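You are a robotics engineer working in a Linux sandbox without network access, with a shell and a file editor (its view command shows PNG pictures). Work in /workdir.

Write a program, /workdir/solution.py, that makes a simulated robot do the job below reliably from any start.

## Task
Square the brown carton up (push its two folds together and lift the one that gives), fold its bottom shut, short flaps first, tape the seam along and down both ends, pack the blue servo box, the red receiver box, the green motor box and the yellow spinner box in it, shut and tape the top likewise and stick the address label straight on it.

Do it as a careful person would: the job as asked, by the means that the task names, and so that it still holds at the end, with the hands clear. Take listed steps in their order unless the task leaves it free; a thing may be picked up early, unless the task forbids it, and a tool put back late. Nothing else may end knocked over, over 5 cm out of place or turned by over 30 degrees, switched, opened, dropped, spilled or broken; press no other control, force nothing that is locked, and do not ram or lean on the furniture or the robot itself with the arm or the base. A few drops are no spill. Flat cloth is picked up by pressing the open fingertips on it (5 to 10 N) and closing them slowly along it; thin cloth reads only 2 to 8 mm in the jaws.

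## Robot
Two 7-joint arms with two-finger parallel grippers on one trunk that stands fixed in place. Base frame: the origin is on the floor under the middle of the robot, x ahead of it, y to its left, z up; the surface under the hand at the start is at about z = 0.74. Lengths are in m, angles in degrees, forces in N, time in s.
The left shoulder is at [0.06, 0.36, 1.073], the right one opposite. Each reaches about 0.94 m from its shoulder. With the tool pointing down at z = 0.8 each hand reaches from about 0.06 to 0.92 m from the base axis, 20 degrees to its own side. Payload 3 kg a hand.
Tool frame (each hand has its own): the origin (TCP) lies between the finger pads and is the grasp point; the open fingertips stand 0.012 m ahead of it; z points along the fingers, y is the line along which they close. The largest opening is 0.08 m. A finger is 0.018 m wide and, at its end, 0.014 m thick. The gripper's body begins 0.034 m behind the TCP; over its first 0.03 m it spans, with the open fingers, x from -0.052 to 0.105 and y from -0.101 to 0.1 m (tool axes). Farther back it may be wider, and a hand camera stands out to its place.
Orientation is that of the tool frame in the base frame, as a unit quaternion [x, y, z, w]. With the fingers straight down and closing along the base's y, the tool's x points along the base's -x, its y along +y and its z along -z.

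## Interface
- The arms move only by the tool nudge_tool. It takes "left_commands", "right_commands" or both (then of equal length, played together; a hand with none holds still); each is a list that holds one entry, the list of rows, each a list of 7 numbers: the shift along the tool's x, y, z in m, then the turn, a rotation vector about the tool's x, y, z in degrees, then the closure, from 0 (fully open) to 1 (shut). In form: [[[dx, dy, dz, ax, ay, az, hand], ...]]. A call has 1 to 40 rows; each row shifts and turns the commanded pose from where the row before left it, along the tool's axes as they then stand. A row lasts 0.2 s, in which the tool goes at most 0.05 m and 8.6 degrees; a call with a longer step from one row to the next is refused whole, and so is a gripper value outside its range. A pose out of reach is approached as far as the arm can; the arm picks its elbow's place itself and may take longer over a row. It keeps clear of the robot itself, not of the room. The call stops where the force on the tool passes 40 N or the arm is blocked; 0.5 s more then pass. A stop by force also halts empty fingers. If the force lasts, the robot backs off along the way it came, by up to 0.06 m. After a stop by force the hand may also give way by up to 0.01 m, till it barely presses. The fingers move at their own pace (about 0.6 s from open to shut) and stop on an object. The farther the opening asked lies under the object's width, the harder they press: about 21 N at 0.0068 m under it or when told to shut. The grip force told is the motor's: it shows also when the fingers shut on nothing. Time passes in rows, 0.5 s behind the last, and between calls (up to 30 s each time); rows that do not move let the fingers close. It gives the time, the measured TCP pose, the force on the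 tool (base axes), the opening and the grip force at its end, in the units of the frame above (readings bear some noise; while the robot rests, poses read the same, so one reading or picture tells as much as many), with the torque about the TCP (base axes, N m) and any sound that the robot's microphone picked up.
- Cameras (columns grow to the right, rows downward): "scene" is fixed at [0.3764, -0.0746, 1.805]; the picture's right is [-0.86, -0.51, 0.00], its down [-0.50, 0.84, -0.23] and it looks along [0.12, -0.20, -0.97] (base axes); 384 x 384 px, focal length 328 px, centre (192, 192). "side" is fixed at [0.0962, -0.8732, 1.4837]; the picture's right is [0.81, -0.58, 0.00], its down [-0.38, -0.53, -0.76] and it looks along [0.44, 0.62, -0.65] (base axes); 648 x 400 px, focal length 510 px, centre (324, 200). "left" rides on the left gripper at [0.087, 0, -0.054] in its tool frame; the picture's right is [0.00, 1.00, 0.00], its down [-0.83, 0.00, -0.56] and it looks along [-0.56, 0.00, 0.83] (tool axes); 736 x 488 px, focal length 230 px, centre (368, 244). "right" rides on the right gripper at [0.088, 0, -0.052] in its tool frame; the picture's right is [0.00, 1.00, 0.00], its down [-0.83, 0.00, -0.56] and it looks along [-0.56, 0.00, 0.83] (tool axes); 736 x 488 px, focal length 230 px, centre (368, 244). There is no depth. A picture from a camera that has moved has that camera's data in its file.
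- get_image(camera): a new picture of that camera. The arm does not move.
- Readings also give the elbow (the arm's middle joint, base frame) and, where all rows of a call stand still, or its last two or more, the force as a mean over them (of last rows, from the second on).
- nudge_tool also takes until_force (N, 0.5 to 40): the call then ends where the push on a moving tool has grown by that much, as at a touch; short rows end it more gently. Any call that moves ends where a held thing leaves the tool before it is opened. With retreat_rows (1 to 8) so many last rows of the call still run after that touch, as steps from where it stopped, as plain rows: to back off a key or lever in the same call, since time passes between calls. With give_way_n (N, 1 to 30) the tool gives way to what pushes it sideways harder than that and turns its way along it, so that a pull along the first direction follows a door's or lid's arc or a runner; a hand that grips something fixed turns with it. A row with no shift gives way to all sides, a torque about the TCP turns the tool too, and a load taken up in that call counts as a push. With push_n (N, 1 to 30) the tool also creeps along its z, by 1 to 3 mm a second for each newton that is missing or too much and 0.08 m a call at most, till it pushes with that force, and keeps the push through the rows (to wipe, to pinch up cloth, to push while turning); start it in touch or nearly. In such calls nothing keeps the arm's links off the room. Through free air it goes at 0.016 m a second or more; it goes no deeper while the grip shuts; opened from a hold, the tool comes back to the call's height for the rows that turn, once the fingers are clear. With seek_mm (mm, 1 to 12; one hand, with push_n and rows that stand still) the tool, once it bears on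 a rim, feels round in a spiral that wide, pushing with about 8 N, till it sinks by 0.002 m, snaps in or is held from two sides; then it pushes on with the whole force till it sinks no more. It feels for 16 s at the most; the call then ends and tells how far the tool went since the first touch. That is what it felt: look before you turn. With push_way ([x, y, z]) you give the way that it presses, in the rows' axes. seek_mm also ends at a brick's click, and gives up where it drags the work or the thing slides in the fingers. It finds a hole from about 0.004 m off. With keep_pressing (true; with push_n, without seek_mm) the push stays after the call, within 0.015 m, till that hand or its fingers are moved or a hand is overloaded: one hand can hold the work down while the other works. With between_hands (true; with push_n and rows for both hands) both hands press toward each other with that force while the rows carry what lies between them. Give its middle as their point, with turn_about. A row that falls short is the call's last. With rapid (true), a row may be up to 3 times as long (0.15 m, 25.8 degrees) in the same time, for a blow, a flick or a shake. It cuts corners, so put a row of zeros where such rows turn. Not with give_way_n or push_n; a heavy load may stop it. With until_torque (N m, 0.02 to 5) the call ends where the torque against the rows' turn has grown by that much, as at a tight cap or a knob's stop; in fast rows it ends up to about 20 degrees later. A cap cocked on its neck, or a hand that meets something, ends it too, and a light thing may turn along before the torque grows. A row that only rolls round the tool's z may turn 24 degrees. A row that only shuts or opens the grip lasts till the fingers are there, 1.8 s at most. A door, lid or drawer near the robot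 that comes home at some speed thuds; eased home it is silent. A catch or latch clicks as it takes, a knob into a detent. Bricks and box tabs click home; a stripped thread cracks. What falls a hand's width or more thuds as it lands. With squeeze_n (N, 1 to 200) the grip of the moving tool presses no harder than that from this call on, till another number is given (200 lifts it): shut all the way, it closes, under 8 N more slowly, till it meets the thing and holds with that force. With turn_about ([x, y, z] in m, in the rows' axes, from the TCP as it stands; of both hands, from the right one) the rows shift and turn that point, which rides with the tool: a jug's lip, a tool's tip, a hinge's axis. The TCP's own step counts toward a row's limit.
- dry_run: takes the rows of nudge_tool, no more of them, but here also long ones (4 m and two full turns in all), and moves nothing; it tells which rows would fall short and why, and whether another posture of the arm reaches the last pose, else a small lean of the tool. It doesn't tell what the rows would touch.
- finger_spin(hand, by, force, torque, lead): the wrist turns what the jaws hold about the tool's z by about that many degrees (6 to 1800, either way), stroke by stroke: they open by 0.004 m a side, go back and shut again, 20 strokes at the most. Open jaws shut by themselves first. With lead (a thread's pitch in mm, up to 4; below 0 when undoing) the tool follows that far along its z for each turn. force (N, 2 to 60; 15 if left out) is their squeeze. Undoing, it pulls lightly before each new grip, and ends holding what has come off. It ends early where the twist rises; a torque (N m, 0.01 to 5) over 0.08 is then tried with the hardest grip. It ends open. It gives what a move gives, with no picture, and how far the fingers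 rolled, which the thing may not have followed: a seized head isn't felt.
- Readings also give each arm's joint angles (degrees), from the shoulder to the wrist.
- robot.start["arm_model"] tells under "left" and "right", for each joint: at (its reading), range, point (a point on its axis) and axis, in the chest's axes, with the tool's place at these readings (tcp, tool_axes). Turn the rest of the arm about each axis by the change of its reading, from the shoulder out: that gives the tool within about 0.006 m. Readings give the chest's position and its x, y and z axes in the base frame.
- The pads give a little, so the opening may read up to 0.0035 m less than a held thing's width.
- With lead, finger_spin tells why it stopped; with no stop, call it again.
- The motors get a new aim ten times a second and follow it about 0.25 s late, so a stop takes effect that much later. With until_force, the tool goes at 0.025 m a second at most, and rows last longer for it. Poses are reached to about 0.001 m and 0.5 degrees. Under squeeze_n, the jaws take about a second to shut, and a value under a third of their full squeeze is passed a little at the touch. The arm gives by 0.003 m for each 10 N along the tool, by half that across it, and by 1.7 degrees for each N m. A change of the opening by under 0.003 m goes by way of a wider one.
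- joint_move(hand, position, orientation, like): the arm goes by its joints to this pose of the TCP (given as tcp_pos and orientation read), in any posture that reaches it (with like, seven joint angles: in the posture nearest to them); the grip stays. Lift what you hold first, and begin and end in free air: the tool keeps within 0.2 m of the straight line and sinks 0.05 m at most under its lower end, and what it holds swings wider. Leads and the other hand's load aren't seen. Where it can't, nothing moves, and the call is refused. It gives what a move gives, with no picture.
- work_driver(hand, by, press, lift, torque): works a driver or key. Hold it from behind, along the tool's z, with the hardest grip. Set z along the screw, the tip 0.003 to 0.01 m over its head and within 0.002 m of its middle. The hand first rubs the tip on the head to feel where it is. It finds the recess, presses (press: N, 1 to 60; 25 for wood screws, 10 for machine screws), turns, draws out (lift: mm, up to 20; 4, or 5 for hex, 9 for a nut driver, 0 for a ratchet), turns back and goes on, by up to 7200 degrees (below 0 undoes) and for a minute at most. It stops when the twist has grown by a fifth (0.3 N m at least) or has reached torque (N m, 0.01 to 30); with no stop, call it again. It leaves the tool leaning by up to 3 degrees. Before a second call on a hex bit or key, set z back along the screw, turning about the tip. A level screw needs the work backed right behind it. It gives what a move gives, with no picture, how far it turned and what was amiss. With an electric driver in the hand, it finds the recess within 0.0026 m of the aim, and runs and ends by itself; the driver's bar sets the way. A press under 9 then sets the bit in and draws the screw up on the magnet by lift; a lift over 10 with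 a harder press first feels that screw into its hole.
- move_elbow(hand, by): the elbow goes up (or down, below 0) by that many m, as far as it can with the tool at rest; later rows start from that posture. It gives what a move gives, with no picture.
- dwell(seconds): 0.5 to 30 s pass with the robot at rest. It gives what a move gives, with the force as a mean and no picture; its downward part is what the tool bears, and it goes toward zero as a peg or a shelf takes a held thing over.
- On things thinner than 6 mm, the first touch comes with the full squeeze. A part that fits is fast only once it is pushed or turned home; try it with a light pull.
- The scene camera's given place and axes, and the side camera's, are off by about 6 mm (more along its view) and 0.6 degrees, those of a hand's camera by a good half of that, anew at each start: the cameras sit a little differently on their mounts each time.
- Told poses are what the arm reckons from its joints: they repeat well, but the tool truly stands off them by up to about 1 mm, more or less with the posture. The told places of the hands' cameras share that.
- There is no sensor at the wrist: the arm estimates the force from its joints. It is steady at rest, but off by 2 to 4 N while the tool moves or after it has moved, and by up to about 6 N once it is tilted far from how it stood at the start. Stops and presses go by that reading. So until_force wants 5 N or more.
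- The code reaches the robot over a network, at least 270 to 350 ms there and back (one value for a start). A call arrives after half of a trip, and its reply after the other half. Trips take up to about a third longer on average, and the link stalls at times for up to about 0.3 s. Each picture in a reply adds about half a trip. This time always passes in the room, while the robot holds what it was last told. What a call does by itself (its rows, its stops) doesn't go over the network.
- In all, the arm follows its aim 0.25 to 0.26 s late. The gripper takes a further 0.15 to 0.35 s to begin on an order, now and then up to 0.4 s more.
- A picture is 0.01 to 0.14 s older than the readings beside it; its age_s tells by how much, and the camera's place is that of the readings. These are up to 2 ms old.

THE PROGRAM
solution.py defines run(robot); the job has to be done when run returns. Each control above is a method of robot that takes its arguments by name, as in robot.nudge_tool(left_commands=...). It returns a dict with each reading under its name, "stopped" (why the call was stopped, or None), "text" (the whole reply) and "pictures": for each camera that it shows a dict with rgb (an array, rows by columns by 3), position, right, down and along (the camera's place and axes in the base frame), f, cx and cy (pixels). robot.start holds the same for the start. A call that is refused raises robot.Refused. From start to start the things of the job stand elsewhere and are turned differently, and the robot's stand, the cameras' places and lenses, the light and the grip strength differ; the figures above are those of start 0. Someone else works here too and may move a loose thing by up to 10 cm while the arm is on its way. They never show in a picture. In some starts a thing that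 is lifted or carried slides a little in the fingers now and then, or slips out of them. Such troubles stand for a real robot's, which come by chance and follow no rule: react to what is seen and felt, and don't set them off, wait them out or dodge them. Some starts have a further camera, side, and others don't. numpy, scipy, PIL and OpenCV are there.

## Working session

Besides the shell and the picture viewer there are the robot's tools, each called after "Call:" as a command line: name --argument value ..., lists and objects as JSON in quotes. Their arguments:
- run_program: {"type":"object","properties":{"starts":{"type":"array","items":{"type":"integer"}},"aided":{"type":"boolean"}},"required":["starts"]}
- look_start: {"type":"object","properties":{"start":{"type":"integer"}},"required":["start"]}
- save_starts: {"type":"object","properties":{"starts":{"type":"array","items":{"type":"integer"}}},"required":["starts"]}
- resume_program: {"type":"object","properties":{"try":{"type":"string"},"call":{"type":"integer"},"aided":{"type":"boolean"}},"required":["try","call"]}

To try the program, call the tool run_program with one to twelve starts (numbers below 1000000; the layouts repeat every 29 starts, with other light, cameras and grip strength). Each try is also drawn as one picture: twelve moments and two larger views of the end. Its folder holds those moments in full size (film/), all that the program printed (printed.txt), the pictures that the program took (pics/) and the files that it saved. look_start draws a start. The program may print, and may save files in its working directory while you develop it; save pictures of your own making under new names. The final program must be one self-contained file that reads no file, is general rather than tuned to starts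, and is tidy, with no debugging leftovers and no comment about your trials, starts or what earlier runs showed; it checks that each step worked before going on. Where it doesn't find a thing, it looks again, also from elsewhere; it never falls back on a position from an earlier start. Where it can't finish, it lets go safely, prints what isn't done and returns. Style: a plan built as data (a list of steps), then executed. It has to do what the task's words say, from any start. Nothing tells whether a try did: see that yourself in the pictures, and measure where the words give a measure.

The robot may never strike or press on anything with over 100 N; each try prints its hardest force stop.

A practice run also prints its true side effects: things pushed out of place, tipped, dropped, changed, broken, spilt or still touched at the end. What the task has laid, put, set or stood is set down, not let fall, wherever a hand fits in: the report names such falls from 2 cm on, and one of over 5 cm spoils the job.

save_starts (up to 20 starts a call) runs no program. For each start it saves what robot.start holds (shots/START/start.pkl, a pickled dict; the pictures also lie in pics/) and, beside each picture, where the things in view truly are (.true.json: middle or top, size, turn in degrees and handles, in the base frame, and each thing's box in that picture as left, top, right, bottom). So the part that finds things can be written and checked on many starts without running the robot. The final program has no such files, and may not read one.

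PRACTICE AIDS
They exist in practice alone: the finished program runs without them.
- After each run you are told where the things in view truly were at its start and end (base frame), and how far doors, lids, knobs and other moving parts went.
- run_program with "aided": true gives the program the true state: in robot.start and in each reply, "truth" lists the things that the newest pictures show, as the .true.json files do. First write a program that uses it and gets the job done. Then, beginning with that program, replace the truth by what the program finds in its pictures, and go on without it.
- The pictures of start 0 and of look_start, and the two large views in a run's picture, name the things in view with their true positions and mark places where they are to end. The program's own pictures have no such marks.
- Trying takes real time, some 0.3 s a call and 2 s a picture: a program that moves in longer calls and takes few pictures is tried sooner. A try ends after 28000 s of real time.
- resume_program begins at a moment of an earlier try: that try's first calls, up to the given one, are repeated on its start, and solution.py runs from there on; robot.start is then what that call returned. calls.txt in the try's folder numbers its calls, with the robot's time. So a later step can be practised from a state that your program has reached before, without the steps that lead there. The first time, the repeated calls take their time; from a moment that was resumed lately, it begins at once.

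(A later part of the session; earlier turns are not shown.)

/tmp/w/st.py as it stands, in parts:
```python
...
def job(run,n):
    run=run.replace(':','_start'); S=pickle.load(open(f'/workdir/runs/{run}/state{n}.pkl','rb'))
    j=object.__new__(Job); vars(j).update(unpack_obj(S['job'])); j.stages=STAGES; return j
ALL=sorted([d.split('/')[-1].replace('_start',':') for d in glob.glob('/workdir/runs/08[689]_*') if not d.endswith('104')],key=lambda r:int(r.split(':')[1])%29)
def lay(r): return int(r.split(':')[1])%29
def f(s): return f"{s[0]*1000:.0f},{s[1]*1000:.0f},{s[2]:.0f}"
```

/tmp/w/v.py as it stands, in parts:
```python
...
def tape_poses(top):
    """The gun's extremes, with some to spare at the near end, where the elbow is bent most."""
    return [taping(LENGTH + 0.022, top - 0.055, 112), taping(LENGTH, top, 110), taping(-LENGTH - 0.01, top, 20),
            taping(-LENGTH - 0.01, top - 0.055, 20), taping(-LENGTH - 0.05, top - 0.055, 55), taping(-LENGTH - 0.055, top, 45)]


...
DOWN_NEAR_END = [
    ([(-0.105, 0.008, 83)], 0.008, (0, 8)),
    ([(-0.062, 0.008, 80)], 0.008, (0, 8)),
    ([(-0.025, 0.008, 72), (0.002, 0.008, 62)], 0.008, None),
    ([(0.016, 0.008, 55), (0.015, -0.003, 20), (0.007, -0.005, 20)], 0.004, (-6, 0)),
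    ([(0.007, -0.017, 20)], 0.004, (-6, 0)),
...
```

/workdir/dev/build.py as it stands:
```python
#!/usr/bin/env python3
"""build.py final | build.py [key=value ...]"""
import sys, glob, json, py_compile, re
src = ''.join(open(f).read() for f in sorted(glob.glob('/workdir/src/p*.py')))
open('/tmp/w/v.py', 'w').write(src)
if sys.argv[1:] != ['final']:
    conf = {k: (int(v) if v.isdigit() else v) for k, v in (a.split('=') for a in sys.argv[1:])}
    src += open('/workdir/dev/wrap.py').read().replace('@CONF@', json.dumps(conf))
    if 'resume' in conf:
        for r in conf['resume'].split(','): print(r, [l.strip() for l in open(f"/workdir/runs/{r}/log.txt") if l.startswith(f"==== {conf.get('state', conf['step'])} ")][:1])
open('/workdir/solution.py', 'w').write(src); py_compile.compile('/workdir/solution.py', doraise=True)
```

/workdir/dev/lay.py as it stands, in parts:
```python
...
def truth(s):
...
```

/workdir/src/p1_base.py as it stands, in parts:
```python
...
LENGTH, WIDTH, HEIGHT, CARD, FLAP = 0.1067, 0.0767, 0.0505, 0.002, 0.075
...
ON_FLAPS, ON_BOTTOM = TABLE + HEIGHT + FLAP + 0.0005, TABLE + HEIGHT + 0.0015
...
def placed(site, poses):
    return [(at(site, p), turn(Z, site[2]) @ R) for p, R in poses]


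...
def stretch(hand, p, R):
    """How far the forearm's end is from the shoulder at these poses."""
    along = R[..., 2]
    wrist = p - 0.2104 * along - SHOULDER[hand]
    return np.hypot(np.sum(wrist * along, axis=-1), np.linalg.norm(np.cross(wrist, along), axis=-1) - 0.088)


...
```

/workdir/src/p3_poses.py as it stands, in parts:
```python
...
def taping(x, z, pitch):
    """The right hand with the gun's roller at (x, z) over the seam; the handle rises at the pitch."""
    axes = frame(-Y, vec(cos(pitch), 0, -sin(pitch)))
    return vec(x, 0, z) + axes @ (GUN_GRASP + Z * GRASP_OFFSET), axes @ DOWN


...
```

```bash
cd /tmp/w; cat st.py; cat near2.py; cat d1.py; /workdir/dev/build.py attempts=7; cat > s5.py <<'E'
from st import *
low=ON_BOTTOM+HEIGHT+CARD; high=ON_FLAPS+HEIGHT+CARD
for top,name in ((low,'low'),(high,'high')):
  for site in [(0.485,-0.305,10),(0.495,-0.335,0),(0.505,-0.315,5),(0.515,-0.315,5),(0.515,-0.365,0),(0.53,-0.315,5),(0.545,-0.315,5),(0.565,-0.31,5)]:
    st=[s for seg in DOWN_NEAR_END for s in seg[0]]
    way=placed(site,[taping(-(LENGTH+x),top+z,p) for x,z,p in st])
    print(name,site,' '.join(f"{stretch('right',*p)*1000:.0f}" for p in way),'|',' '.join(f"{stretch('right',*p)*1000:.0f}" for p in placed(site,tape_poses(top))))
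E
python3 s5.py
```

```text
from ld import *
import v,glob
def unpack_obj(o):
    if isinstance(o, tuple) and len(o)==3 and isinstance(o[0],str) and isinstance(o[2],dict):
        x = object.__new__(getattr(v,o[1])); vars(x).update({k: unpack_obj(w) for k, w in o[2].items()}); return x
    return {k: unpack_obj(w) for k, w in o.items()} if isinstance(o, dict) else o
STAGES=stages()
def job(run,n):
    run=run.replace(':','_start'); S=pickle.load(open(f'/workdir/runs/{run}/state{n}.pkl','rb'))
    j=object.__new__(Job); vars(j).update(unpack_obj(S['job'])); j.stages=STAGES; return j
ALL=sorted([d.split('/')[-1].replace('_start',':') for d in glob.glob('/workdir/runs/08[689]_*') if not d.endswith('104')],key=lambda r:int(r.split(':')[1])%29)
def lay(r): return int(r.split(':')[1])%29
def f(s): return f"{s[0]*1000:.0f},{s[1]*1000:.0f},{s[2]:.0f}"
import re,glob,sys,os,numpy as np
out=[]
for r in sys.argv[1:]:
  for d in sorted(glob.glob(f'/workdir/runs/{r}_start*')):
    L=open(d+'/log.txt').read().split('\n'); cur=[]
    for l in L+['carry_gun']:
        m=re.search(r'nudge tape:\d+ t\d+ \|R (\S+) F\S+ w(\S+) q(\S+)',l)
        if m: cur.append([np.array(list(map(float,m.group(k).split(',')))) for k in (1,2,3)])
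        elif ('carry_gun' in l or 'TROUBLE' in l) and cur:
            if len(cur)>10:
                k=int(np.argmin([c[0][0] for c in cur])); c=cur[k]
                out.append((max(c[2][3] for c in cur),f"{os.path.basename(d)} p {c[0]} q {c[2]} q1 {cur[k-1][2][0]:.0f}>{c[2][0]:.0f}>{cur[min(k+2,len(cur)-1)][2][0]:.0f} w {max(c[1][0] for c in cur)-cur[0][1][0]:.1f}"))
            cur=[]
for q,s in sorted(out,reverse=True)[:44]: print(q,s)
import re,glob,sys,os,numpy as np
for r in sys.argv[1:]:
  for d in sorted(glob.glob(f'/workdir/runs/{r}_start*')):
    L=open(d+'/log.txt').read().split('\n'); i=0
    while i<len(L):
        if ' carry_gun:' in L[i] and i+3<len(L):
            j=i+1
            while j<len(L) and ('get_i' in L[j] or 'SLIDE' in L[j]): j+=1
            if ' tape:' in L[j] and 'nudge' in L[j]:
                rows=[]; k=j
                while k<len(L) and len(rows)<4 and 'TROUBLE' not in L[k]:
                    if 'nudge tape:' in L[k]: rows.append(L[k])
                    k+=1
                F=[re.search(r'\|R \S+ F(\S+) w(\S+)',x) for x in rows]
                if len(rows)==4:
                    f=[np.array(list(map(float,m.group(1).split(',')))) for m in F]
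                    fit=[x for x in L[:i] if 'FIT card' in x][-1].split()
                    tape=next((x for x in L[k:] if 'TAPE' in x or 'TROUBLE' in x),'')
                    see=next((x for x in L[k:] if 'SEE' in x),'')
                    m=re.search(r'SEE (\d+),\S+ .* err (\S+?),',see); tx=int(m.group(1))-float(m.group(2)) if m else 0
                    print(os.path.basename(d),f"fitx {fit[2].split(',')[0]} d{fit[6].split(',')[0]:>3} true(after) {tx:.0f} | dF {f[1][0]-f[0][0]:.0f} {f[2][0]-f[0][0]:.0f} w{F[1].group(2)},{F[2].group(2)} rips",[x.count('rip') for x in rows],tape.strip()[:40])
                i=k
        i+=1
low (0.485, -0.305, 10) 423 380 334 296 277 262 265 269 278 275 285 266 258 | 628 595 262 282 273 253
low (0.495, -0.335, 0) 405 360 309 266 244 224 228 233 244 240 253 230 221 | 619 585 225 248 238 214
low (0.505, -0.315, 5) 425 380 330 288 267 245 249 253 264 260 275 252 244 | 636 603 246 268 260 236
low (0.515, -0.315, 5) 434 389 338 295 273 250 254 258 269 265 282 257 250 | 646 612 251 273 266 241
low (0.515, -0.365, 0) 438 393 343 301 280 258 262 266 276 272 288 265 257 | 647 614 259 280 273 249
low (0.53, -0.315, 5) 448 402 351 307 284 258 262 266 277 273 292 266 259 | 660 627 259 280 275 249
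low (0.545, -0.315, 5) 462 416 363 318 294 266 270 274 285 281 302 275 269 | 674 641 267 288 285 258
low (0.565, -0.31, 5) 478 432 378 332 306 273 279 283 293 289 314 285 279 | 692 659 275 296 295 266
high (0.485, -0.305, 10) 424 381 334 295 275 247 250 251 256 254 274 255 265 | 619 592 248 258 261 248
high (0.495, -0.335, 0) 406 361 309 265 242 207 210 212 218 215 240 217 229 | 610 582 208 220 224 208
high (0.505, -0.315, 5) 426 381 331 288 264 229 232 234 239 237 263 240 251 | 627 600 230 241 247 230
high (0.515, -0.315, 5) 435 390 339 295 271 233 237 238 244 241 269 245 257 | 637 609 235 246 253 235
high (0.515, -0.365, 0) 438 394 344 301 278 242 245 247 252 250 276 253 264 | 638 611 243 254 260 243
high (0.53, -0.315, 5) 449 403 351 306 282 240 244 246 252 249 280 254 266 | 651 624 242 253 262 243
high (0.545, -0.315, 5) 463 417 364 318 292 248 252 254 260 257 290 263 275 | 666 638 250 262 272 251
high (0.565, -0.31, 5) 479 433 379 331 304 256 260 262 268 265 302 273 286 | 684 657 258 270 282 260
```

```bash
cd /tmp/w; nproc; cat > s6.py <<'E'
from st import *
for r in ALL:
    j=job(r,2); b=j.bench
    print(lay(r),r,f"front {b.front*1000:.0f} mat {b.mat*1000:.0f}",' '.join(f"{k[:3]} {f(s)}" for k,s in j.sites.items()), 'gun',f(b.gun.site),'feeder',f(b.feeder.site), 'boxes',' '.join(f"{n[0]}{f(x.site)}" for n,x in b.boxes.items()))
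E
python3 s6.py
```

```text
2
0 088:87 front 348 mat 76 lyi 490,-300,5 bot 565,-310,0 top 545,-315,0 gun 779,-673,7 feeder 740,-131,21 boxes b617,14,169 r419,-0,117 g707,-8,-179 y526,-16,166
1 088:88 front 350 mat 66 lyi 520,-300,0 bot 565,-310,0 top 545,-315,0 gun 731,-684,10 feeder 743,-143,-0 boxes b440,-18,-90 r746,-27,109 g644,8,90 y546,11,121
2 088:89 front 352 mat 24 lyi 530,-300,0 bot 565,-320,0 top 545,-315,0 gun 727,-734,0 feeder 738,-165,-3 boxes b446,-38,117 r723,-47,-180 g398,-755,-180 y639,-75,188
3 086:61 front 348 mat -32 lyi 520,-300,-5 bot 555,-320,0 top 515,-335,0 gun 712,-873,-11 feeder 765,-156,-14 boxes b649,-140,89 r470,-91,82 g692,-72,-180 y708,-710,-270
4 086:62 front 348 mat -26 lyi 530,-300,0 bot 565,-310,0 top 545,-335,0 gun 756,-689,31 feeder 766,-168,-2 boxes b671,-113,21 r393,-627,-0 g453,-717,-270 y392,-65,90
5 088:92 front 446 mat 76 lyi 540,-260,10 bot 565,-310,0 top 555,-315,0 gun 796,-679,-4 feeder 886,-134,20 boxes b597,-13,16 r680,36,-180 g746,-46,169 y815,-285,164
6 088:93 front 344 mat 76 lyi 510,-280,5 bot 565,-310,0 top 535,-315,0 gun 746,-701,-2 feeder 782,-127,-14 boxes b726,3,53 r420,-9,61 g552,-23,125 y666,-89,67
7 088:94 front 450 mat 68 lyi 540,-310,0 bot 565,-310,0 top 555,-315,0 gun 871,-655,15 feeder 829,-89,7 boxes b675,28,-180 r519,-2,252 g653,-62,37 y765,34,168
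8 086:66 front 348 mat 22 lyi 530,-300,0 bot 565,-310,0 top 545,-315,0 gun 779,-742,15 feeder 764,-193,5 boxes b736,-63,-179 r393,-48,-90 g468,-18,-180 y647,-58,87
9 088:96 front 402 mat 74 lyi 530,-300,-10 bot 565,-310,0 top 545,-315,0 gun 821,-653,8 feeder 803,-73,-3 boxes b506,-20,73 r670,-27,93 g688,-116,133 y761,-280,149
10 088:97 front 354 mat 76 lyi 520,-300,0 bot 565,-310,0 top 545,-315,0 gun 731,-684,10 feeder 744,-143,0 boxes b734,-23,204 r469,-76,19 g392,-22,1 y597,-11,172
11 088:98 front 446 mat -26 lyi 540,-300,0 bot 565,-310,0 top 555,-315,0 gun 825,-732,25 feeder 806,-140,-10 boxes b797,-646,-180 r492,-717,-180 g797,-257,-180 y713,-93,162
12 086:70 front 450 mat -28 lyi 540,-310,5 bot 565,-310,0 top 555,-315,5 gun 827,-731,15 feeder 837,-205,29 boxes b574,-92,76 r706,-82,-179 g734,-172,0 y497,-690,-270
13 089:100 front 348 mat 74 lyi 460,-310,-5 bot 565,-310,0 top 535,-325,0 gun 751,-629,22 feeder 700,-90,-30 boxes b395,-69,90 r430,-6,264 g550,-95,3 y690,22,283
14 089:101 front 352 mat 66 lyi 530,-300,-5 bot 565,-310,0 top 545,-325,0 gun 695,-759,-0 feeder 753,-134,-2 boxes b439,-104,272 r420,-18,-3 g664,-47,-90 y721,29,-179
15 086:73 front 348 mat 74 lyi 520,-280,0 bot 565,-310,0 top 525,-315,0 gun 699,-737,-13 feeder 771,-64,-20 boxes b663,34,-180 r402,28,21 g662,-72,-24 y570,-9,206
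16 089:103 front 450 mat 68 lyi 540,-280,0 bot 565,-310,0 top 555,-315,0 gun 807,-653,8 feeder 799,-73,3 boxes b708,-105,90 r700,-16,179 g604,3,126 y842,-268,90
17 086:75 front 346 mat 20 lyi 530,-300,0 bot 565,-310,0 top 545,-315,0 gun 746,-740,-0 feeder 749,-168,11 boxes b661,-40,-180 r435,-67,293 g750,-36,-0 y390,-683,-0
18 089:105 front 348 mat 66 lyi 530,-280,0 bot 565,-310,0 top 545,-315,0 gun 738,-687,1 feeder 752,-89,0 boxes b595,-26,186 r408,-7,91 g700,23,195 y736,-225,90
19 086:77 front 450 mat 76 lyi 540,-300,0 bot 565,-310,0 top 555,-315,0 gun 799,-744,4 feeder 872,-134,-2 boxes b700,-26,19 r735,-113,90 g780,6,90 y613,-66,95
20 089:107 front 396 mat 72 lyi 544,-296,3 bot 565,-310,0 top 545,-315,0 gun 780,-684,10 feeder 792,-143,-0 boxes b682,-98,14 r441,-27,0 g603,-37,326 y718,30,61
21 089:108 front 350 mat 66 lyi 530,-300,-5 bot 565,-310,0 top 545,-315,0 gun 774,-695,10 feeder 758,-116,8 boxes b640,-97,343 r617,5,127 g494,-34,83 y772,10,31
22 086:80 front 346 mat 72 lyi 510,-260,-5 bot 545,-300,5 top 505,-325,0 gun 696,-671,0 feeder 736,-140,3 boxes b617,-11,89 r430,13,92 g685,10,191 y798,32,89
23 089:110 front 346 mat 74 lyi 520,-300,-5 bot 565,-310,0 top 545,-315,0 gun 730,-686,10 feeder 743,-145,-0 boxes b434,-109,188 r601,-4,230 g451,-10,-270 y705,-26,0
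24 089:111 front 348 mat 70 lyi 510,-300,0 bot 565,-310,0 top 545,-315,0 gun 709,-736,2 feeder 761,-144,2 boxes b438,30,-0 r423,-44,78 g566,-52,259 y665,-53,75
25 086:83 front 448 mat 68 lyi 540,-310,0 bot 565,-310,0 top 555,-315,0 gun 845,-757,-2 feeder 879,-130,18 boxes b666,-3,-180 r736,-79,61 g648,-105,-0 y768,-2,-90
26 089:113 front 348 mat 76 lyi 460,-310,5 bot 535,-310,5 top 505,-335,0 gun 712,-688,10 feeder 646,-113,5 boxes b592,7,304 r538,-90,144 g394,35,-180 y807,-50,87
27 086:85 front 352 mat 76 lyi 500,-250,0 bot 545,-300,5 top 515,-325,0 gun 703,-674,-5 feeder 775,-120,-7 boxes b618,21,-180 r738,6,0 g656,-73,191 y412,25,-179
28 089:115 front 450 mat 70 lyi 550,-300,-5 bot 565,-310,0 top 555,-315,0 gun 833,-686,10 feeder 846,-143,1 boxes b769,-1,8 r514,-58,176 g667,-12,83 y750,-84,54
```

```bash
cd /tmp/w; cat /workdir/dev/lay.py | head -30; cat k1.py; python3 - <<'E'
from st import *
T=truth(11)
for t in T: print(t['name'][:50], {k:v for k,v in t.items() if k in('middle','top','size','turn','centre')})
E
```

```text
import json,glob,numpy as np
def truth(s):
    T={}
    for f in sorted(glob.glob(f'/workdir/shots/{s}/pics/*.true.json')):
        d=json.load(open(f)); d=d if isinstance(d,list) else d.get('things',d)
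        for t in d:
            k=t['name']
            if k in T and T[k].get('centre')!=t.get('centre'): k=k+str(t.get('centre'))
            T[k]=t
    return T
import pickle,sys,glob,numpy as np
for r in sys.argv[1:]:
  for d in sorted(glob.glob(f"/workdir/runs/{r.replace(':','_start')}*")):
    D=pickle.load(open(d+'/shots.pkl','rb')); seen=[]; out=[]
    for s in D['shots']:
        for t in s['truth'] or []:
            if 'sock' in t['name'] or 'cloth' in t['name']:
                c=np.array(t['centre'])
                near=[k for k in seen if k[0]==t['name'] and np.linalg.norm(k[1]-c)<0.004]
                if not near:
                    old=[k for k in seen if k[0]==t['name'] and np.linalg.norm(k[1]-c)<0.09]
                    if old or len(sys.argv)==2: out.append(f"[{s['n']} {s['who']}] {t['name']} {np.round(c*1000)}")
                    seen.append((t['name'],c))
    print(d[-12:],*out,sep='\n   ')Traceback (most recent call last):
  File "<stdin>", line 3, in <module>
TypeError: string indices must be integers, not 'str'
```

```bash
cd /tmp/w; (python3 s4.py 0 2 > a0.txt &  python3 s4.py 1 2 > a1.txt; wait); cat a0.txt a1.txt | sort -n
```

```text
0 ly 490,-300,5 bot 565,-310,5 top 545,-315,5 g:r0->706,-8,-180 | pack 0c4 0 0 0 
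1 ly 520,-300,0 bot 565,-310,5 top 545,-315,0 b:r0->440,-18,-90 | pack 0 0 0 0 
2 ly 530,-300,0 bot 565,-320,5 top 545,-315,5 r:r0->722,-46,-180 g:r0->737,-638,-270 | pack 0c2 0 0 0 
3 ly 520,-300,0 bot 545,-310,5 top 515,-335,0 b:r0->393,-708,90 r:r0->706,-708,-180 g:r0->468,-723,-270 y:r0->631,-694,-180 | pack 0 0 0 0 
4 ly 530,-300,0 bot 565,-310,5 top 545,-335,0 r:r0->393,-628,0 g:r0->453,-717,-270 y:r0->408,-806,90 | pack 0 0 0 0 
5 ly 540,-260,10 bot 565,-310,5 top 555,-315,5 r:r0->680,21,90c1 y:r0->680,-68,180 | pack 0 1c-1 0 0 
6 ly 510,-280,5 bot 565,-310,5 top 525,-315,5 y:r0->680,-68,90 | pack 0 0 0 0 
7 ly 540,-310,0 bot 565,-310,5 top 555,-315,5 b:r0->615,13,-180c2 y:r0c3->720,13,-180 | pack 0c-0 0 0 0c4 
8 ly 530,-300,0 bot 565,-310,5 top 545,-315,5 b:r0->736,-62,-180 r:r0->393,-48,0 g:r0->453,-669,-180 | pack 0 0 0 0 
9 ly 530,-300,-10 bot 565,-310,5 top 545,-315,5 g:r0->782,-188,-180 | pack 0 0 0 0 
10 ly 520,-300,0 bot 565,-310,5 top 545,-315,0 | pack 0 0 0 0 
11 ly 540,-300,0 bot 565,-310,5 top 555,-315,5 b:r0->796,-628,-180 r:r0->491,-717,-180 g:r0->796,-244,-180 y:r8c-17->680,-66,90c0 | pack 0 0 0 4c-9 
12 ly 540,-310,5 bot 565,-310,5 top 555,-315,5 b:r0->705,-83,90 r:r0->495,-690,0 g:r0->810,-616,-90 y:r0->720,-157,-270 | pack 0c-0 0 0 1 
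13 ly 460,-310,-5 bot 565,-310,5 top 535,-325,0 b:r0->393,-70,90 g:r0->766,-232,0 | pack 0 0 0 0c1 
14 ly 530,-300,-5 bot 565,-310,5 top 535,-315,5 g:r0->663,-33,-90 y:r0->751,-33,-180 | pack 4 0 0 0 
15 ly 520,-280,0 bot 555,-310,5 top 515,-315,5 b:r0->661,19,-180c2 | pack 0c-0 1 1 0 
16 ly 540,-280,0 bot 565,-310,5 top 555,-315,0 b:r0->705,-712,-180 y:r0->705,-105,90 | pack 0 0 0 0 
17 ly 530,-300,0 bot 565,-310,5 top 535,-315,5 b:r0->645,-35,-180c2 g:r0->735,-50,0 y:r0->391,-686,0 | pack 0c-0 0 0 0 
18 ly 530,-280,0 bot 565,-310,5 top 545,-315,0 y:r0->393,-610,90 | pack 0 0 2c3 0 
19 ly 540,-300,0 bot 565,-310,5 top 555,-315,5 r:r0->735,-112,90 g:l0->780,-8,90 | pack 0 0 1c-2 0 
20 ly 544,-296,3 bot 565,-310,5 top 545,-315,5 r:r0->441,2,0 y:l0->677,17,-270 | pack 0 0 0 0c4 
21 ly 530,-300,-5 bot 565,-310,5 top 545,-315,5 b:r2->410,11,-90c2 y:l0->721,11,0 | pack 0c-0 0 0 0c4 
22 ly 510,-260,-5 bot 545,-300,5 top 495,-335,0 b:r0->601,2,-180 y:l0c4->750,-42,90 | pack 0 0c3 0 0 
23 ly 520,-300,-5 bot 565,-310,5 top 505,-315,5 b:r0->391,-10,-180 g:r0->705,-25,-180 y:r0->391,-632,-180 | pack 0 0 0 0 
24 ly 510,-300,0 bot 565,-310,5 top 535,-315,5 b:r0->721,15,0c2 | pack 0c-0 0 0 0 
25 ly 540,-310,0 bot 565,-310,5 top 555,-315,5 b:r0->638,-16,-90 y:l7c-6->739,-2,-90c3 | pack 0 0 1 0 
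26 ly 460,-310,5 bot 535,-310,5 top 485,-305,10 r:r0->691,21,90c1 g:r0->393,21,-180 | pack 0 1c-1 0 0 
27 ly 500,-250,0 bot 545,-300,5 top 515,-325,0 b:r0->618,21,-180c2 r:l0c4->737,6,0c3 y:r0->412,21,-180 | pack 0c-0 0 0 0c4 
28 ly 550,-300,-5 bot 565,-310,5 top 555,-315,5 b:l0->765,15,0c2 | pack 6 0 0 0 
```

```bash
cd /tmp/w; python3 - <<'E'
from st import *
M={lay(r):job(r,1).bench for r in ALL}
for s in range(29):
    try: T=truth(s)
    except Exception as e: print(s,e); continue
    b=M[s]; out=[]
    for k,t in T.items():
        if 'sock' in k or 'cloth' in k or 'towel' in k:
            c=np.array(t['centre'])*1000; out.append(f"{t['name'][:6]}({c[0]-b.front*1000:.0f},{c[1]-b.mat*1000:.0f},{c[2]-740:.0f})")
    print(s,' '.join(out))
print([t for k,t in truth(0).items() if 'sock' in k or 'cloth' in k])
E
```

```text
0 grey s(213,54,29) grey s(357,50,31)
1 grey s(211,64,29) grey s(355,60,31)
2 grey s(209,56,29) grey s(353,52,31)
3 yellow(35,83,23)
4 red te(279,230,20)
5 yellow(37,75,23) grey s(215,54,29)
6 grey s(217,54,29) grey s(361,49,31) yellow(39,75,23)
7 grey s(211,62,29) grey s(355,58,31) yellow(33,83,23)
8 grey s(357,54,31) grey s(213,58,29)
9 yellow(31,77,23) grey s(209,56,29)
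10 grey s(351,50,31) grey s(207,54,29)
11 yellow(37,77,23) grey s(215,56,29)
12 grey s(211,58,29) yellow(33,79,23) grey s(355,54,31) red te(277,232,20)
13 grey s(213,56,29) grey s(357,52,31) red te(279,230,20)
14 
15 grey s(357,52,31) grey s(213,56,29)
16 yellow(33,83,23) grey s(211,62,29) grey s(355,58,31) red te(277,236,20)
17 grey s(215,60,29) grey s(359,56,31)
18 grey s(357,60,31) grey s(213,64,29)
19 yellow(33,75,23) grey s(211,54,29)
20 grey s(215,58,29) grey s(359,54,31)
21 grey s(211,64,29) yellow(33,85,23) grey s(355,60,31)
22 grey s(215,58,29) grey s(359,54,31) red te(281,232,20) yellow(37,79,23)
23 grey s(359,52,31) grey s(215,56,29)
24 grey s(213,60,29) yellow(35,81,23)
25 yellow(35,83,23) grey s(213,62,29)
26 grey s(213,54,29) grey s(357,49,31)
27 grey s(209,54,29) yellow(31,75,23)
28 yellow(33,81,23) grey s(211,60,29)
[{'name': 'grey sock', 'centre': [0.561, 0.13, 0.769], 'corners': [[0.531, 0.168, 0.758], [0.535, 0.095, 0.745], [0.61, 0.112, 0.752], [0.585, 0.178, 0.748]], 'top_z': 0.832, 'own_corners': [[0.535, 0.095, 0.745], [0.59, 0.147, 0.749], [0.548, 0.166, 0.75], [0.593, 0.171, 0.75]], 'lies_open': 0.21, 'neck': [0.559, 0.091, 0.775], 'box': [225, 110, 264, 150]}, {'name': 'grey sock', 'centre': [0.705, 0.126, 0.771], 'corners': [[0.677, 0.094, 0.753], [0.733, 0.093, 0.771], [0.739, 0.18, 0.744], [0.657, 0.148, 0.754]], 'top_z': 0.835, 'own_corners': [[0.659, 0.146, 0.743], [0.695, 0.106, 0.754], [0.713, 0.134, 0.741], [0.73, 0.181, 0.742]], 'lies_open': 0.22, 'neck': [0.713, 0.139, 0.83], 'box': [272, 91, 307, 132]}]
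```

View /workdir/start0/pics/000_left.png

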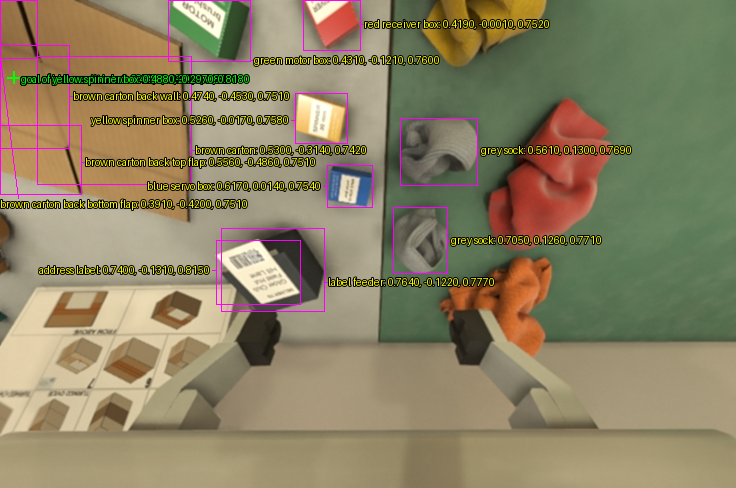

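```bash
cd /tmp/w; python3 d1.py 088 089 091; grep -n "tape:" /workdir/runs/091_start131/log.txt | head -20 | cut -c1-260
```

```text
088_start104 fitx 560 d -5 true(after) 559 | dF 5 6 w22.0,22.0 rips [0, 2, 1, 1] TAPE [1. 1. 1.]
088_start104 fitx 543 d -0 true(after) 544 | dF 6 6 w22.4,22.6 rips [0, 2, 1, 1] TAPE [1. 1. 1.]
088_start87 fitx 562 d -2 true(after) 562 | dF 4 5 w21.8,21.8 rips [0, 2, 1, 0] TAPE [1. 1. 1.]
088_start87 fitx 542 d -1 true(after) 543 | dF 4 5 w22.2,22.2 rips [0, 2, 1, 1] TAPE [1. 1. 1.]
088_start88 fitx 559 d -6 true(after) 561 | dF 5 7 w21.8,21.8 rips [0, 2, 1, 1] TAPE [1. 1. 1.]
088_start88 fitx 542 d -1 true(after) 544 | dF 5 6 w22.1,22.1 rips [0, 2, 1, 1] TAPE [1. 1. 1.]
088_start89 fitx 562 d -1 true(after) 560 | dF 4 5 w21.8,21.8 rips [0, 2, 1, 0] TAPE [1. 1. 1.]
088_start89 fitx 543 d -0 true(after) 544 | dF 5 8 w22.4,22.4 rips [0, 2, 1, 1] TAPE [1. 1. 1.]
088_start92 fitx 563 d -1 true(after) 560 | dF 5 6 w21.9,21.9 rips [0, 2, 1, 1] TAPE [1. 1. 1.]
088_start92 fitx 552 d -0 true(after) 553 | dF 6 7 w22.5,22.5 rips [0, 2, 1, 1] TAPE [1. 1. 1.]
088_start93 fitx 561 d -3 true(after) 558 | dF 3 6 w22.0,22.0 rips [0, 2, 1, 1] TAPE [1. 1. 1.]
088_start93 fitx 534 d -0 true(after) 537 | dF 4 5 w22.8,22.8 rips [0, 3, 2, 1] TAPE [1. 1. 1.]
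088_start94 fitx 564 d -1 true(after) 565 | dF 5 6 w21.8,21.8 rips [0, 2, 1, 0] TAPE [1. 1. 1.]
088_start94 fitx 554 d -0 true(after) 559 | dF 5 8 w22.6,22.6 rips [0, 2, 1, 1] TAPE [1. 1. 1.]
088_start96 fitx 562 d -2 true(after) 564 | dF 4 7 w21.8,21.8 rips [0, 2, 1, 1] TAPE [1. 1. 1.]
088_start96 fitx 544 d -1 true(after) 544 | dF 7 10 w22.1,22.1 rips [0, 2, 1, 1] TAPE [1. 1. 1.]
088_start97 fitx 561 d -3 true(after) 560 | dF 3 6 w21.9,21.9 rips [0, 2, 1, 0] TAPE [1. 1. 1.]
088_start97 fitx 543 d -1 true(after) 546 | dF 5 6 w22.3,22.3 rips [0, 2, 1, 1] TAPE [1. 1. 1.]
088_start98 fitx 561 d -2 true(after) 556 | dF 4 6 w22.0,22.0 rips [0, 2, 1, 0] TAPE [0.54 0.4  1.  ]
088_start98 fitx 557 d  0 true(after) 559 | dF 2 2 w22.5,22.6 rips [0, 0, 0, 1] TAPE [0.56 1.   1.  ]
088_start98 fitx 559 d  0 true(after) 559 | dF 5 6 w22.6,22.7 rips [0, 2, 1, 1] TAPE [1. 1. 1.]
088_start98 fitx 555 d  0 true(after) 554 | dF 3 5 w22.7,22.7 rips [0, 2, 1, 1] TAPE [1. 1. 1.]
089_start100 fitx 560 d -5 true(after) 558 | dF 5 8 w22.0,22.0 rips [0, 2, 1, 0] TAPE [1. 1. 1.]
089_start100 fitx 533 d  1 true(after) 533 | dF 3 7 w22.4,22.4 rips [0, 2, 1, 1] TAPE [1. 1. 1.]
089_start101 fitx 560 d -3 true(after) 557 | dF 2 3 w22.3,22.4 rips [0, 2, 1, 1] TAPE [1. 1. 1.]
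089_start101 fitx 537 d -0 true(after) 0 | dF 3 4 w23.1,23.2 rips [0, 0, 0, 0] TROUBLE OutOfReach("right hand out of re
089_start103 fitx 560 d -3 true(after) 558 | dF 5 7 w22.1,22.1 rips [0, 2, 1, 0] TAPE [1. 1. 1.]
089_start103 fitx 548 d -1 true(after) 552 | dF 5 6 w22.4,22.4 rips [0, 2, 1, 0] TAPE [1. 1. 1.]
089_start105 fitx 559 d -7 true(after) 560 | dF 4 6 w21.9,21.9 rips [0, 2, 1, 0] TAPE [1. 1. 1.]
089_start105 fitx 538 d -2 true(after) 540 | dF 8 9 w22.2,22.2 rips [0, 2, 1, 1] TAPE [1. 1. 1.]
089_start107 fitx 565 d  0 true(after) 559 | dF 4 5 w22.3,22.3 rips [0, 2, 1, 1] TAPE [1. 1. 1.]
089_start107 fitx 541 d -1 true(after) 543 | dF 5 8 w22.8,22.8 rips [0, 2, 1, 1] TAPE [1. 1. 1.]
089_start108 fitx 561 d -3 true(after) 558 | dF 4 5 w22.0,22.0 rips [0, 2, 1, 1] TAPE [1. 1. 1.]
089_start110 fitx 560 d -2 true(after) 557 | dF 4 5 w22.0,22.4 rips [0, 2, 1, 1] TAPE [1. 1. 1.]
089_start110 fitx 545 d  1 true(after) 546 | dF 4 5 w22.8,22.8 rips [0, 2, 1, 1] TAPE [1. 1. 1.]
089_start111 fitx 562 d -0 true(after) 557 | dF 3 5 w21.8,21.8 rips [0, 2, 1, 0] TAPE [1. 1. 1.]
089_start111 fitx 544 d -1 true(after) 546 | dF 4 7 w22.6,22.6 rips [0, 2, 1, 1] TAPE [1. 1. 1.]
089_start113 fitx 531 d -4 true(after) 529 | dF 2 4 w21.9,22.1 rips [0, 2, 1, 0] TAPE [1. 1. 1.]
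089_start115 fitx 564 d -1 true(after) 560 | dF 4 5 w22.0,22.0 rips [0, 2, 1, 1] TAPE [1. 1. 1.]
089_start115 fitx 552 d -0 true(after) 551 | dF 3 6 w22.3,22.3 rips [0, 2, 1, 1] TAPE [1. 1. 1.]
091_start129 fitx 559 d -4 true(after) 555 | dF 3 4 w22.4,22.4 rips [0, 0, 0, 1] TAPE [1. 1. 0.]
091_start129 fitx 556 d  1 true(after) 615 | dF 1 3 w23.1,23.1 rips [0, 1, 2, 1] TROUBLE Trouble("the carton isn't found"
091_start130 fitx 547 d -2 true(after) 549 | dF 4 7 w22.6,22.6 rips [0, 2, 1, 1] TAPE [1. 1. 1.]
091_start130 fitx 541 d -1 true(after) 543 | dF 5 9 w22.6,22.6 rips [0, 2, 1, 1] TAPE [1. 1. 1.]
091_start131 fitx 552 d -2 true(after) 551 | dF 2 4 w21.8,21.8 rips [0, 2, 1, 1] TAPE [1. 1. 1.]
091_start131 fitx 514 d -1 true(after) 515 | dF 4 8 w22.5,22.5 rips [0, 2, 1, 1] TAPE [1. 1. 1.]
091_start132 fitx 563 d -2 true(after) 564 | dF 5 7 w21.8,21.8 rips [0, 2, 1, 0] TAPE [1. 1. 1.]
091_start132 fitx 556 d  0 true(after) 557 | dF 8 9 w22.2,22.2 rips [0, 2, 1, 1] TAPE [1. 1. 1.]
091_start137 fitx 562 d -1 true(after) 558 | dF 3 6 w21.8,21.8 rips [0, 2, 1, 0] TAPE [1.  1.  0.9]
091_start137 fitx 537 d -2 true(after) 537 | dF 4 7 w22.3,22.3 rips [0, 2, 1, 1] TAPE [1. 1. 1.]
091_start138 fitx 532 d -2 true(after) 527 | dF 4 4 w22.1,22.1 rips [0, 1, 1, 0] TAPE [0.98 1.   1.  ]
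091_start138 fitx 515 d -0 true(after) 514 | dF 5 7 w22.8,22.5 rips [0, 2, 1, 0] TAPE [1. 1. 1.]
091_start139 fitx 560 d -2 true(after) 555 | dF 4 5 w22.0,22.0 rips [0, 0, 1, 1] TAPE [1. 1. 1.]
091_start139 fitx 544 d -1 true(after) 546 | dF 5 7 w22.9,22.9 rips [0, 3, 2, 1] TAPE [1. 1. 1.]
091_start142 fitx 531 d -1 true(after) 531 | dF 5 7 w22.0,22.0 rips [0, 2, 1, 1] TAPE [1. 1. 1.]
091_start142 fitx 511 d -1 true(after) 513 | dF 5 8 w22.1,22.1 rips [0, 2, 1, 1] TAPE [1. 1. 1.]
091_start143 fitx 540 d -2 true(after) 535 | dF 4 5 w22.0,22.0 rips [0, 2, 1, 1] TAPE [1. 1. 1.]
091_start143 fitx 517 d -1 true(after) 518 | dF 5 6 w22.7,22.7 rips [0, 2, 1, 1] TAPE [1. 1. 1.]
157:[161] nudge tape:1933 t434 |R 780,-297,1029 F1,-1,-4 w21.8 q-11,54,-3,66,83,106,81 ## gun[778,-289,979 y-175 t90] 
158:[163] nudge tape:1933 t440 |R 765,-298,1050 F3,1,-5 w21.8 q-11,49,-3,72,83,106,79 <heard: rip, rip> ## C[537,-234,866 y-175 t90] gun[764,-290,1000 y-175 t90] 
159:[164] nudge tape:1933 t445 |R 764,-298,1074 F5,1,-4 w21.8 q-10,46,-5,73,84,107,80 <heard: rip> ## C[537,-235,867 y-175 t90] gun[763,-290,1024 y-175 t90] 
160:[165] get_i tape:1933 ## C[537,-235,866 y-175 t90] 
161:[166] nudge tape:1933 t453 |R 701,-302,1115 F2,0,1 w21.8 q-11,32,-5,90,81,108,62 <heard: rip> ## C[537,-234,866 y-175 t90] gun[713,-294,1066 y-174 t90] 
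162:[167] get_i tape:1933 ## gun[713,-294,1066 y-173 t90] 
163:[168] nudge tape:1933 t455 |R 689,-303,1116 F3,0,7 w21.8 q-11,30,-5,93,81,108,58 ## gun[703,-294,1069 y-176 t90] 
164:[170] nudge tape:1933 t458 |R 656,-306,1119 F3,1,5 w21.8 q-12,24,-5,101,79,108,52 <heard: rip> ## gun[673,-296,1072 y-6 t90] 
165:[171] get_i tape:1933 ## gun[673,-296,1072 y-7 t90] 
166:[172] nudge tape:1933 t461 |R 608,-309,1121 F3,-0,6 w21.8 q-12,17,-6,111,77,109,44 <heard: rip> ## gun[629,-300,1076 y4 t90] 
167:[173] nudge tape:1934 t463 |L 485,-230,997 F-1,2,0 w23.9 q39,26,17,104,-38,26,48 ## Bt=0 gun[629,-300,1076 y5 t90] 
168:[174] nudge tape:1936 t466 |L 548,-240,943 F-2,3,3 w0.0 q-1,62,58,98,-37,10,-27 ## gun[629,-300,1076 y4 t90] 
169:[175] nudge tape:1937 t468 |L 548,-241,933 F-3,1,13 w0.0 q-1,64,58,97,-40,9,-26 ## C[537,-235,866 y-175 t90] gun[629,-301,1076 y3 t90] 
170:[176] get_i tape:1938 ## gun[629,-300,1076 y3 t90] 
171:[177] nudge tape:1938 t470 |R 562,-314,1121 F3,1,4 w21.8 q-13,11,-7,120,74,110,40 <heard: rip> ## gun[583,-304,1077 y6 t90] 
172:[178] get_i tape:1938 ## Rw=92 
173:[179] nudge tape:1938 t473 |R 509,-319,1121 F3,0,4 w21.8 q-15,3,-8,129,71,110,34 <heard: rip, rip> ## gun[533,-310,1078 y3 t90] 
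174:[181] nudge tape:1938 t477 |R 386,-329,1111 F3,1,1 w21.8 q-18,-12,-13,148,61,112,11 <heard: rip, rip> ## gun[422,-319,1079 y5 t90] 
175:[183] nudge tape:1938 t483 |R 315,-334,1067 F-6,-0,-1 w21.8 q-21,-16,-18,158,52,111,-15 <heard: rip> ## C[538,-234,866 y-175 t90] gun[360,-322,1048 y5 t90] 
176:[184] nudge tape:1938 t488 |R 271,-337,1010 F-8,-0,-2 w22.1 q-21,-11,-22,164,44,107,-47 ## C[540,-234,866 y-174 t90] Ft=2 gun[319,-326,1008 y5 t90] 
```

```bash
cd /workdir; grep -n "heard" -r dev/*.py | cut -c1-260; cat dev/build.py | head -150; grep -n "tape:" /workdir/runs/091_start129/log.txt | head -6 | cut -c1-260
```

```text
dev/e11.py:7:        ok=b.path(right=[G(*s) for s in seq],**k); return 'heard' in b.last['text']
dev/e11.py:14:        h|='heard' in b.last['text']
dev/lib.py:67:            if "sound" in l.lower() or "heard" in l.lower() or "microphone" in l.lower():
dev/wrap.py:53:                s += ''.join(' <' + l + '>' for l in r['text'].split('\n') if 'heard' in l or 'out of reach' in l)
#!/usr/bin/env python3
"""build.py final | build.py [key=value ...]"""
import sys, glob, json, py_compile, re
src = ''.join(open(f).read() for f in sorted(glob.glob('/workdir/src/p*.py')))
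open('/tmp/w/v.py', 'w').write(src)
if sys.argv[1:] != ['final']:
    conf = {k: (int(v) if v.isdigit() else v) for k, v in (a.split('=') for a in sys.argv[1:])}
    src += open('/workdir/dev/wrap.py').read().replace('@CONF@', json.dumps(conf))
    if 'resume' in conf:
        for r in conf['resume'].split(','): print(r, [l.strip() for l in open(f"/workdir/runs/{r}/log.txt") if l.startswith(f"==== {conf.get('state', conf['step'])} ")][:1])
open('/workdir/solution.py', 'w').write(src); py_compile.compile('/workdir/solution.py', doraise=True)
181:[187] nudge tape:1933 t484 |R 786,-302,1030 F2,-2,-2 w22.0 q-8,58,-9,52,74,108,86 ## gun[783,-293,977 y-177 t90] 
182:[188] get_i tape:1933 ## gun[783,-294,977 y-177 t91] 
183:[189] nudge tape:1933 t490 |R 771,-304,1051 F5,-2,-2 w22.4 q-7,52,-9,59,72,108,84 ## C[545,-237,866 y-175 t90] gun[770,-296,998 y-173 t90] 
184:[190] nudge tape:1933 t495 |R 771,-303,1075 F6,-3,-1 w22.4 q-7,50,-9,58,72,109,86 ## gun[769,-296,1021 y-173 t89] 
185:[192] nudge tape:1933 t503 |R 708,-308,1119 F5,-2,10 w22.0 q-6,30,-10,86,70,103,65 <heard: rip> ## gun[719,-300,1066 y-174 t90] 
186:[193] get_i tape:1933 ## gun[719,-300,1066 y-175 t90] 
```

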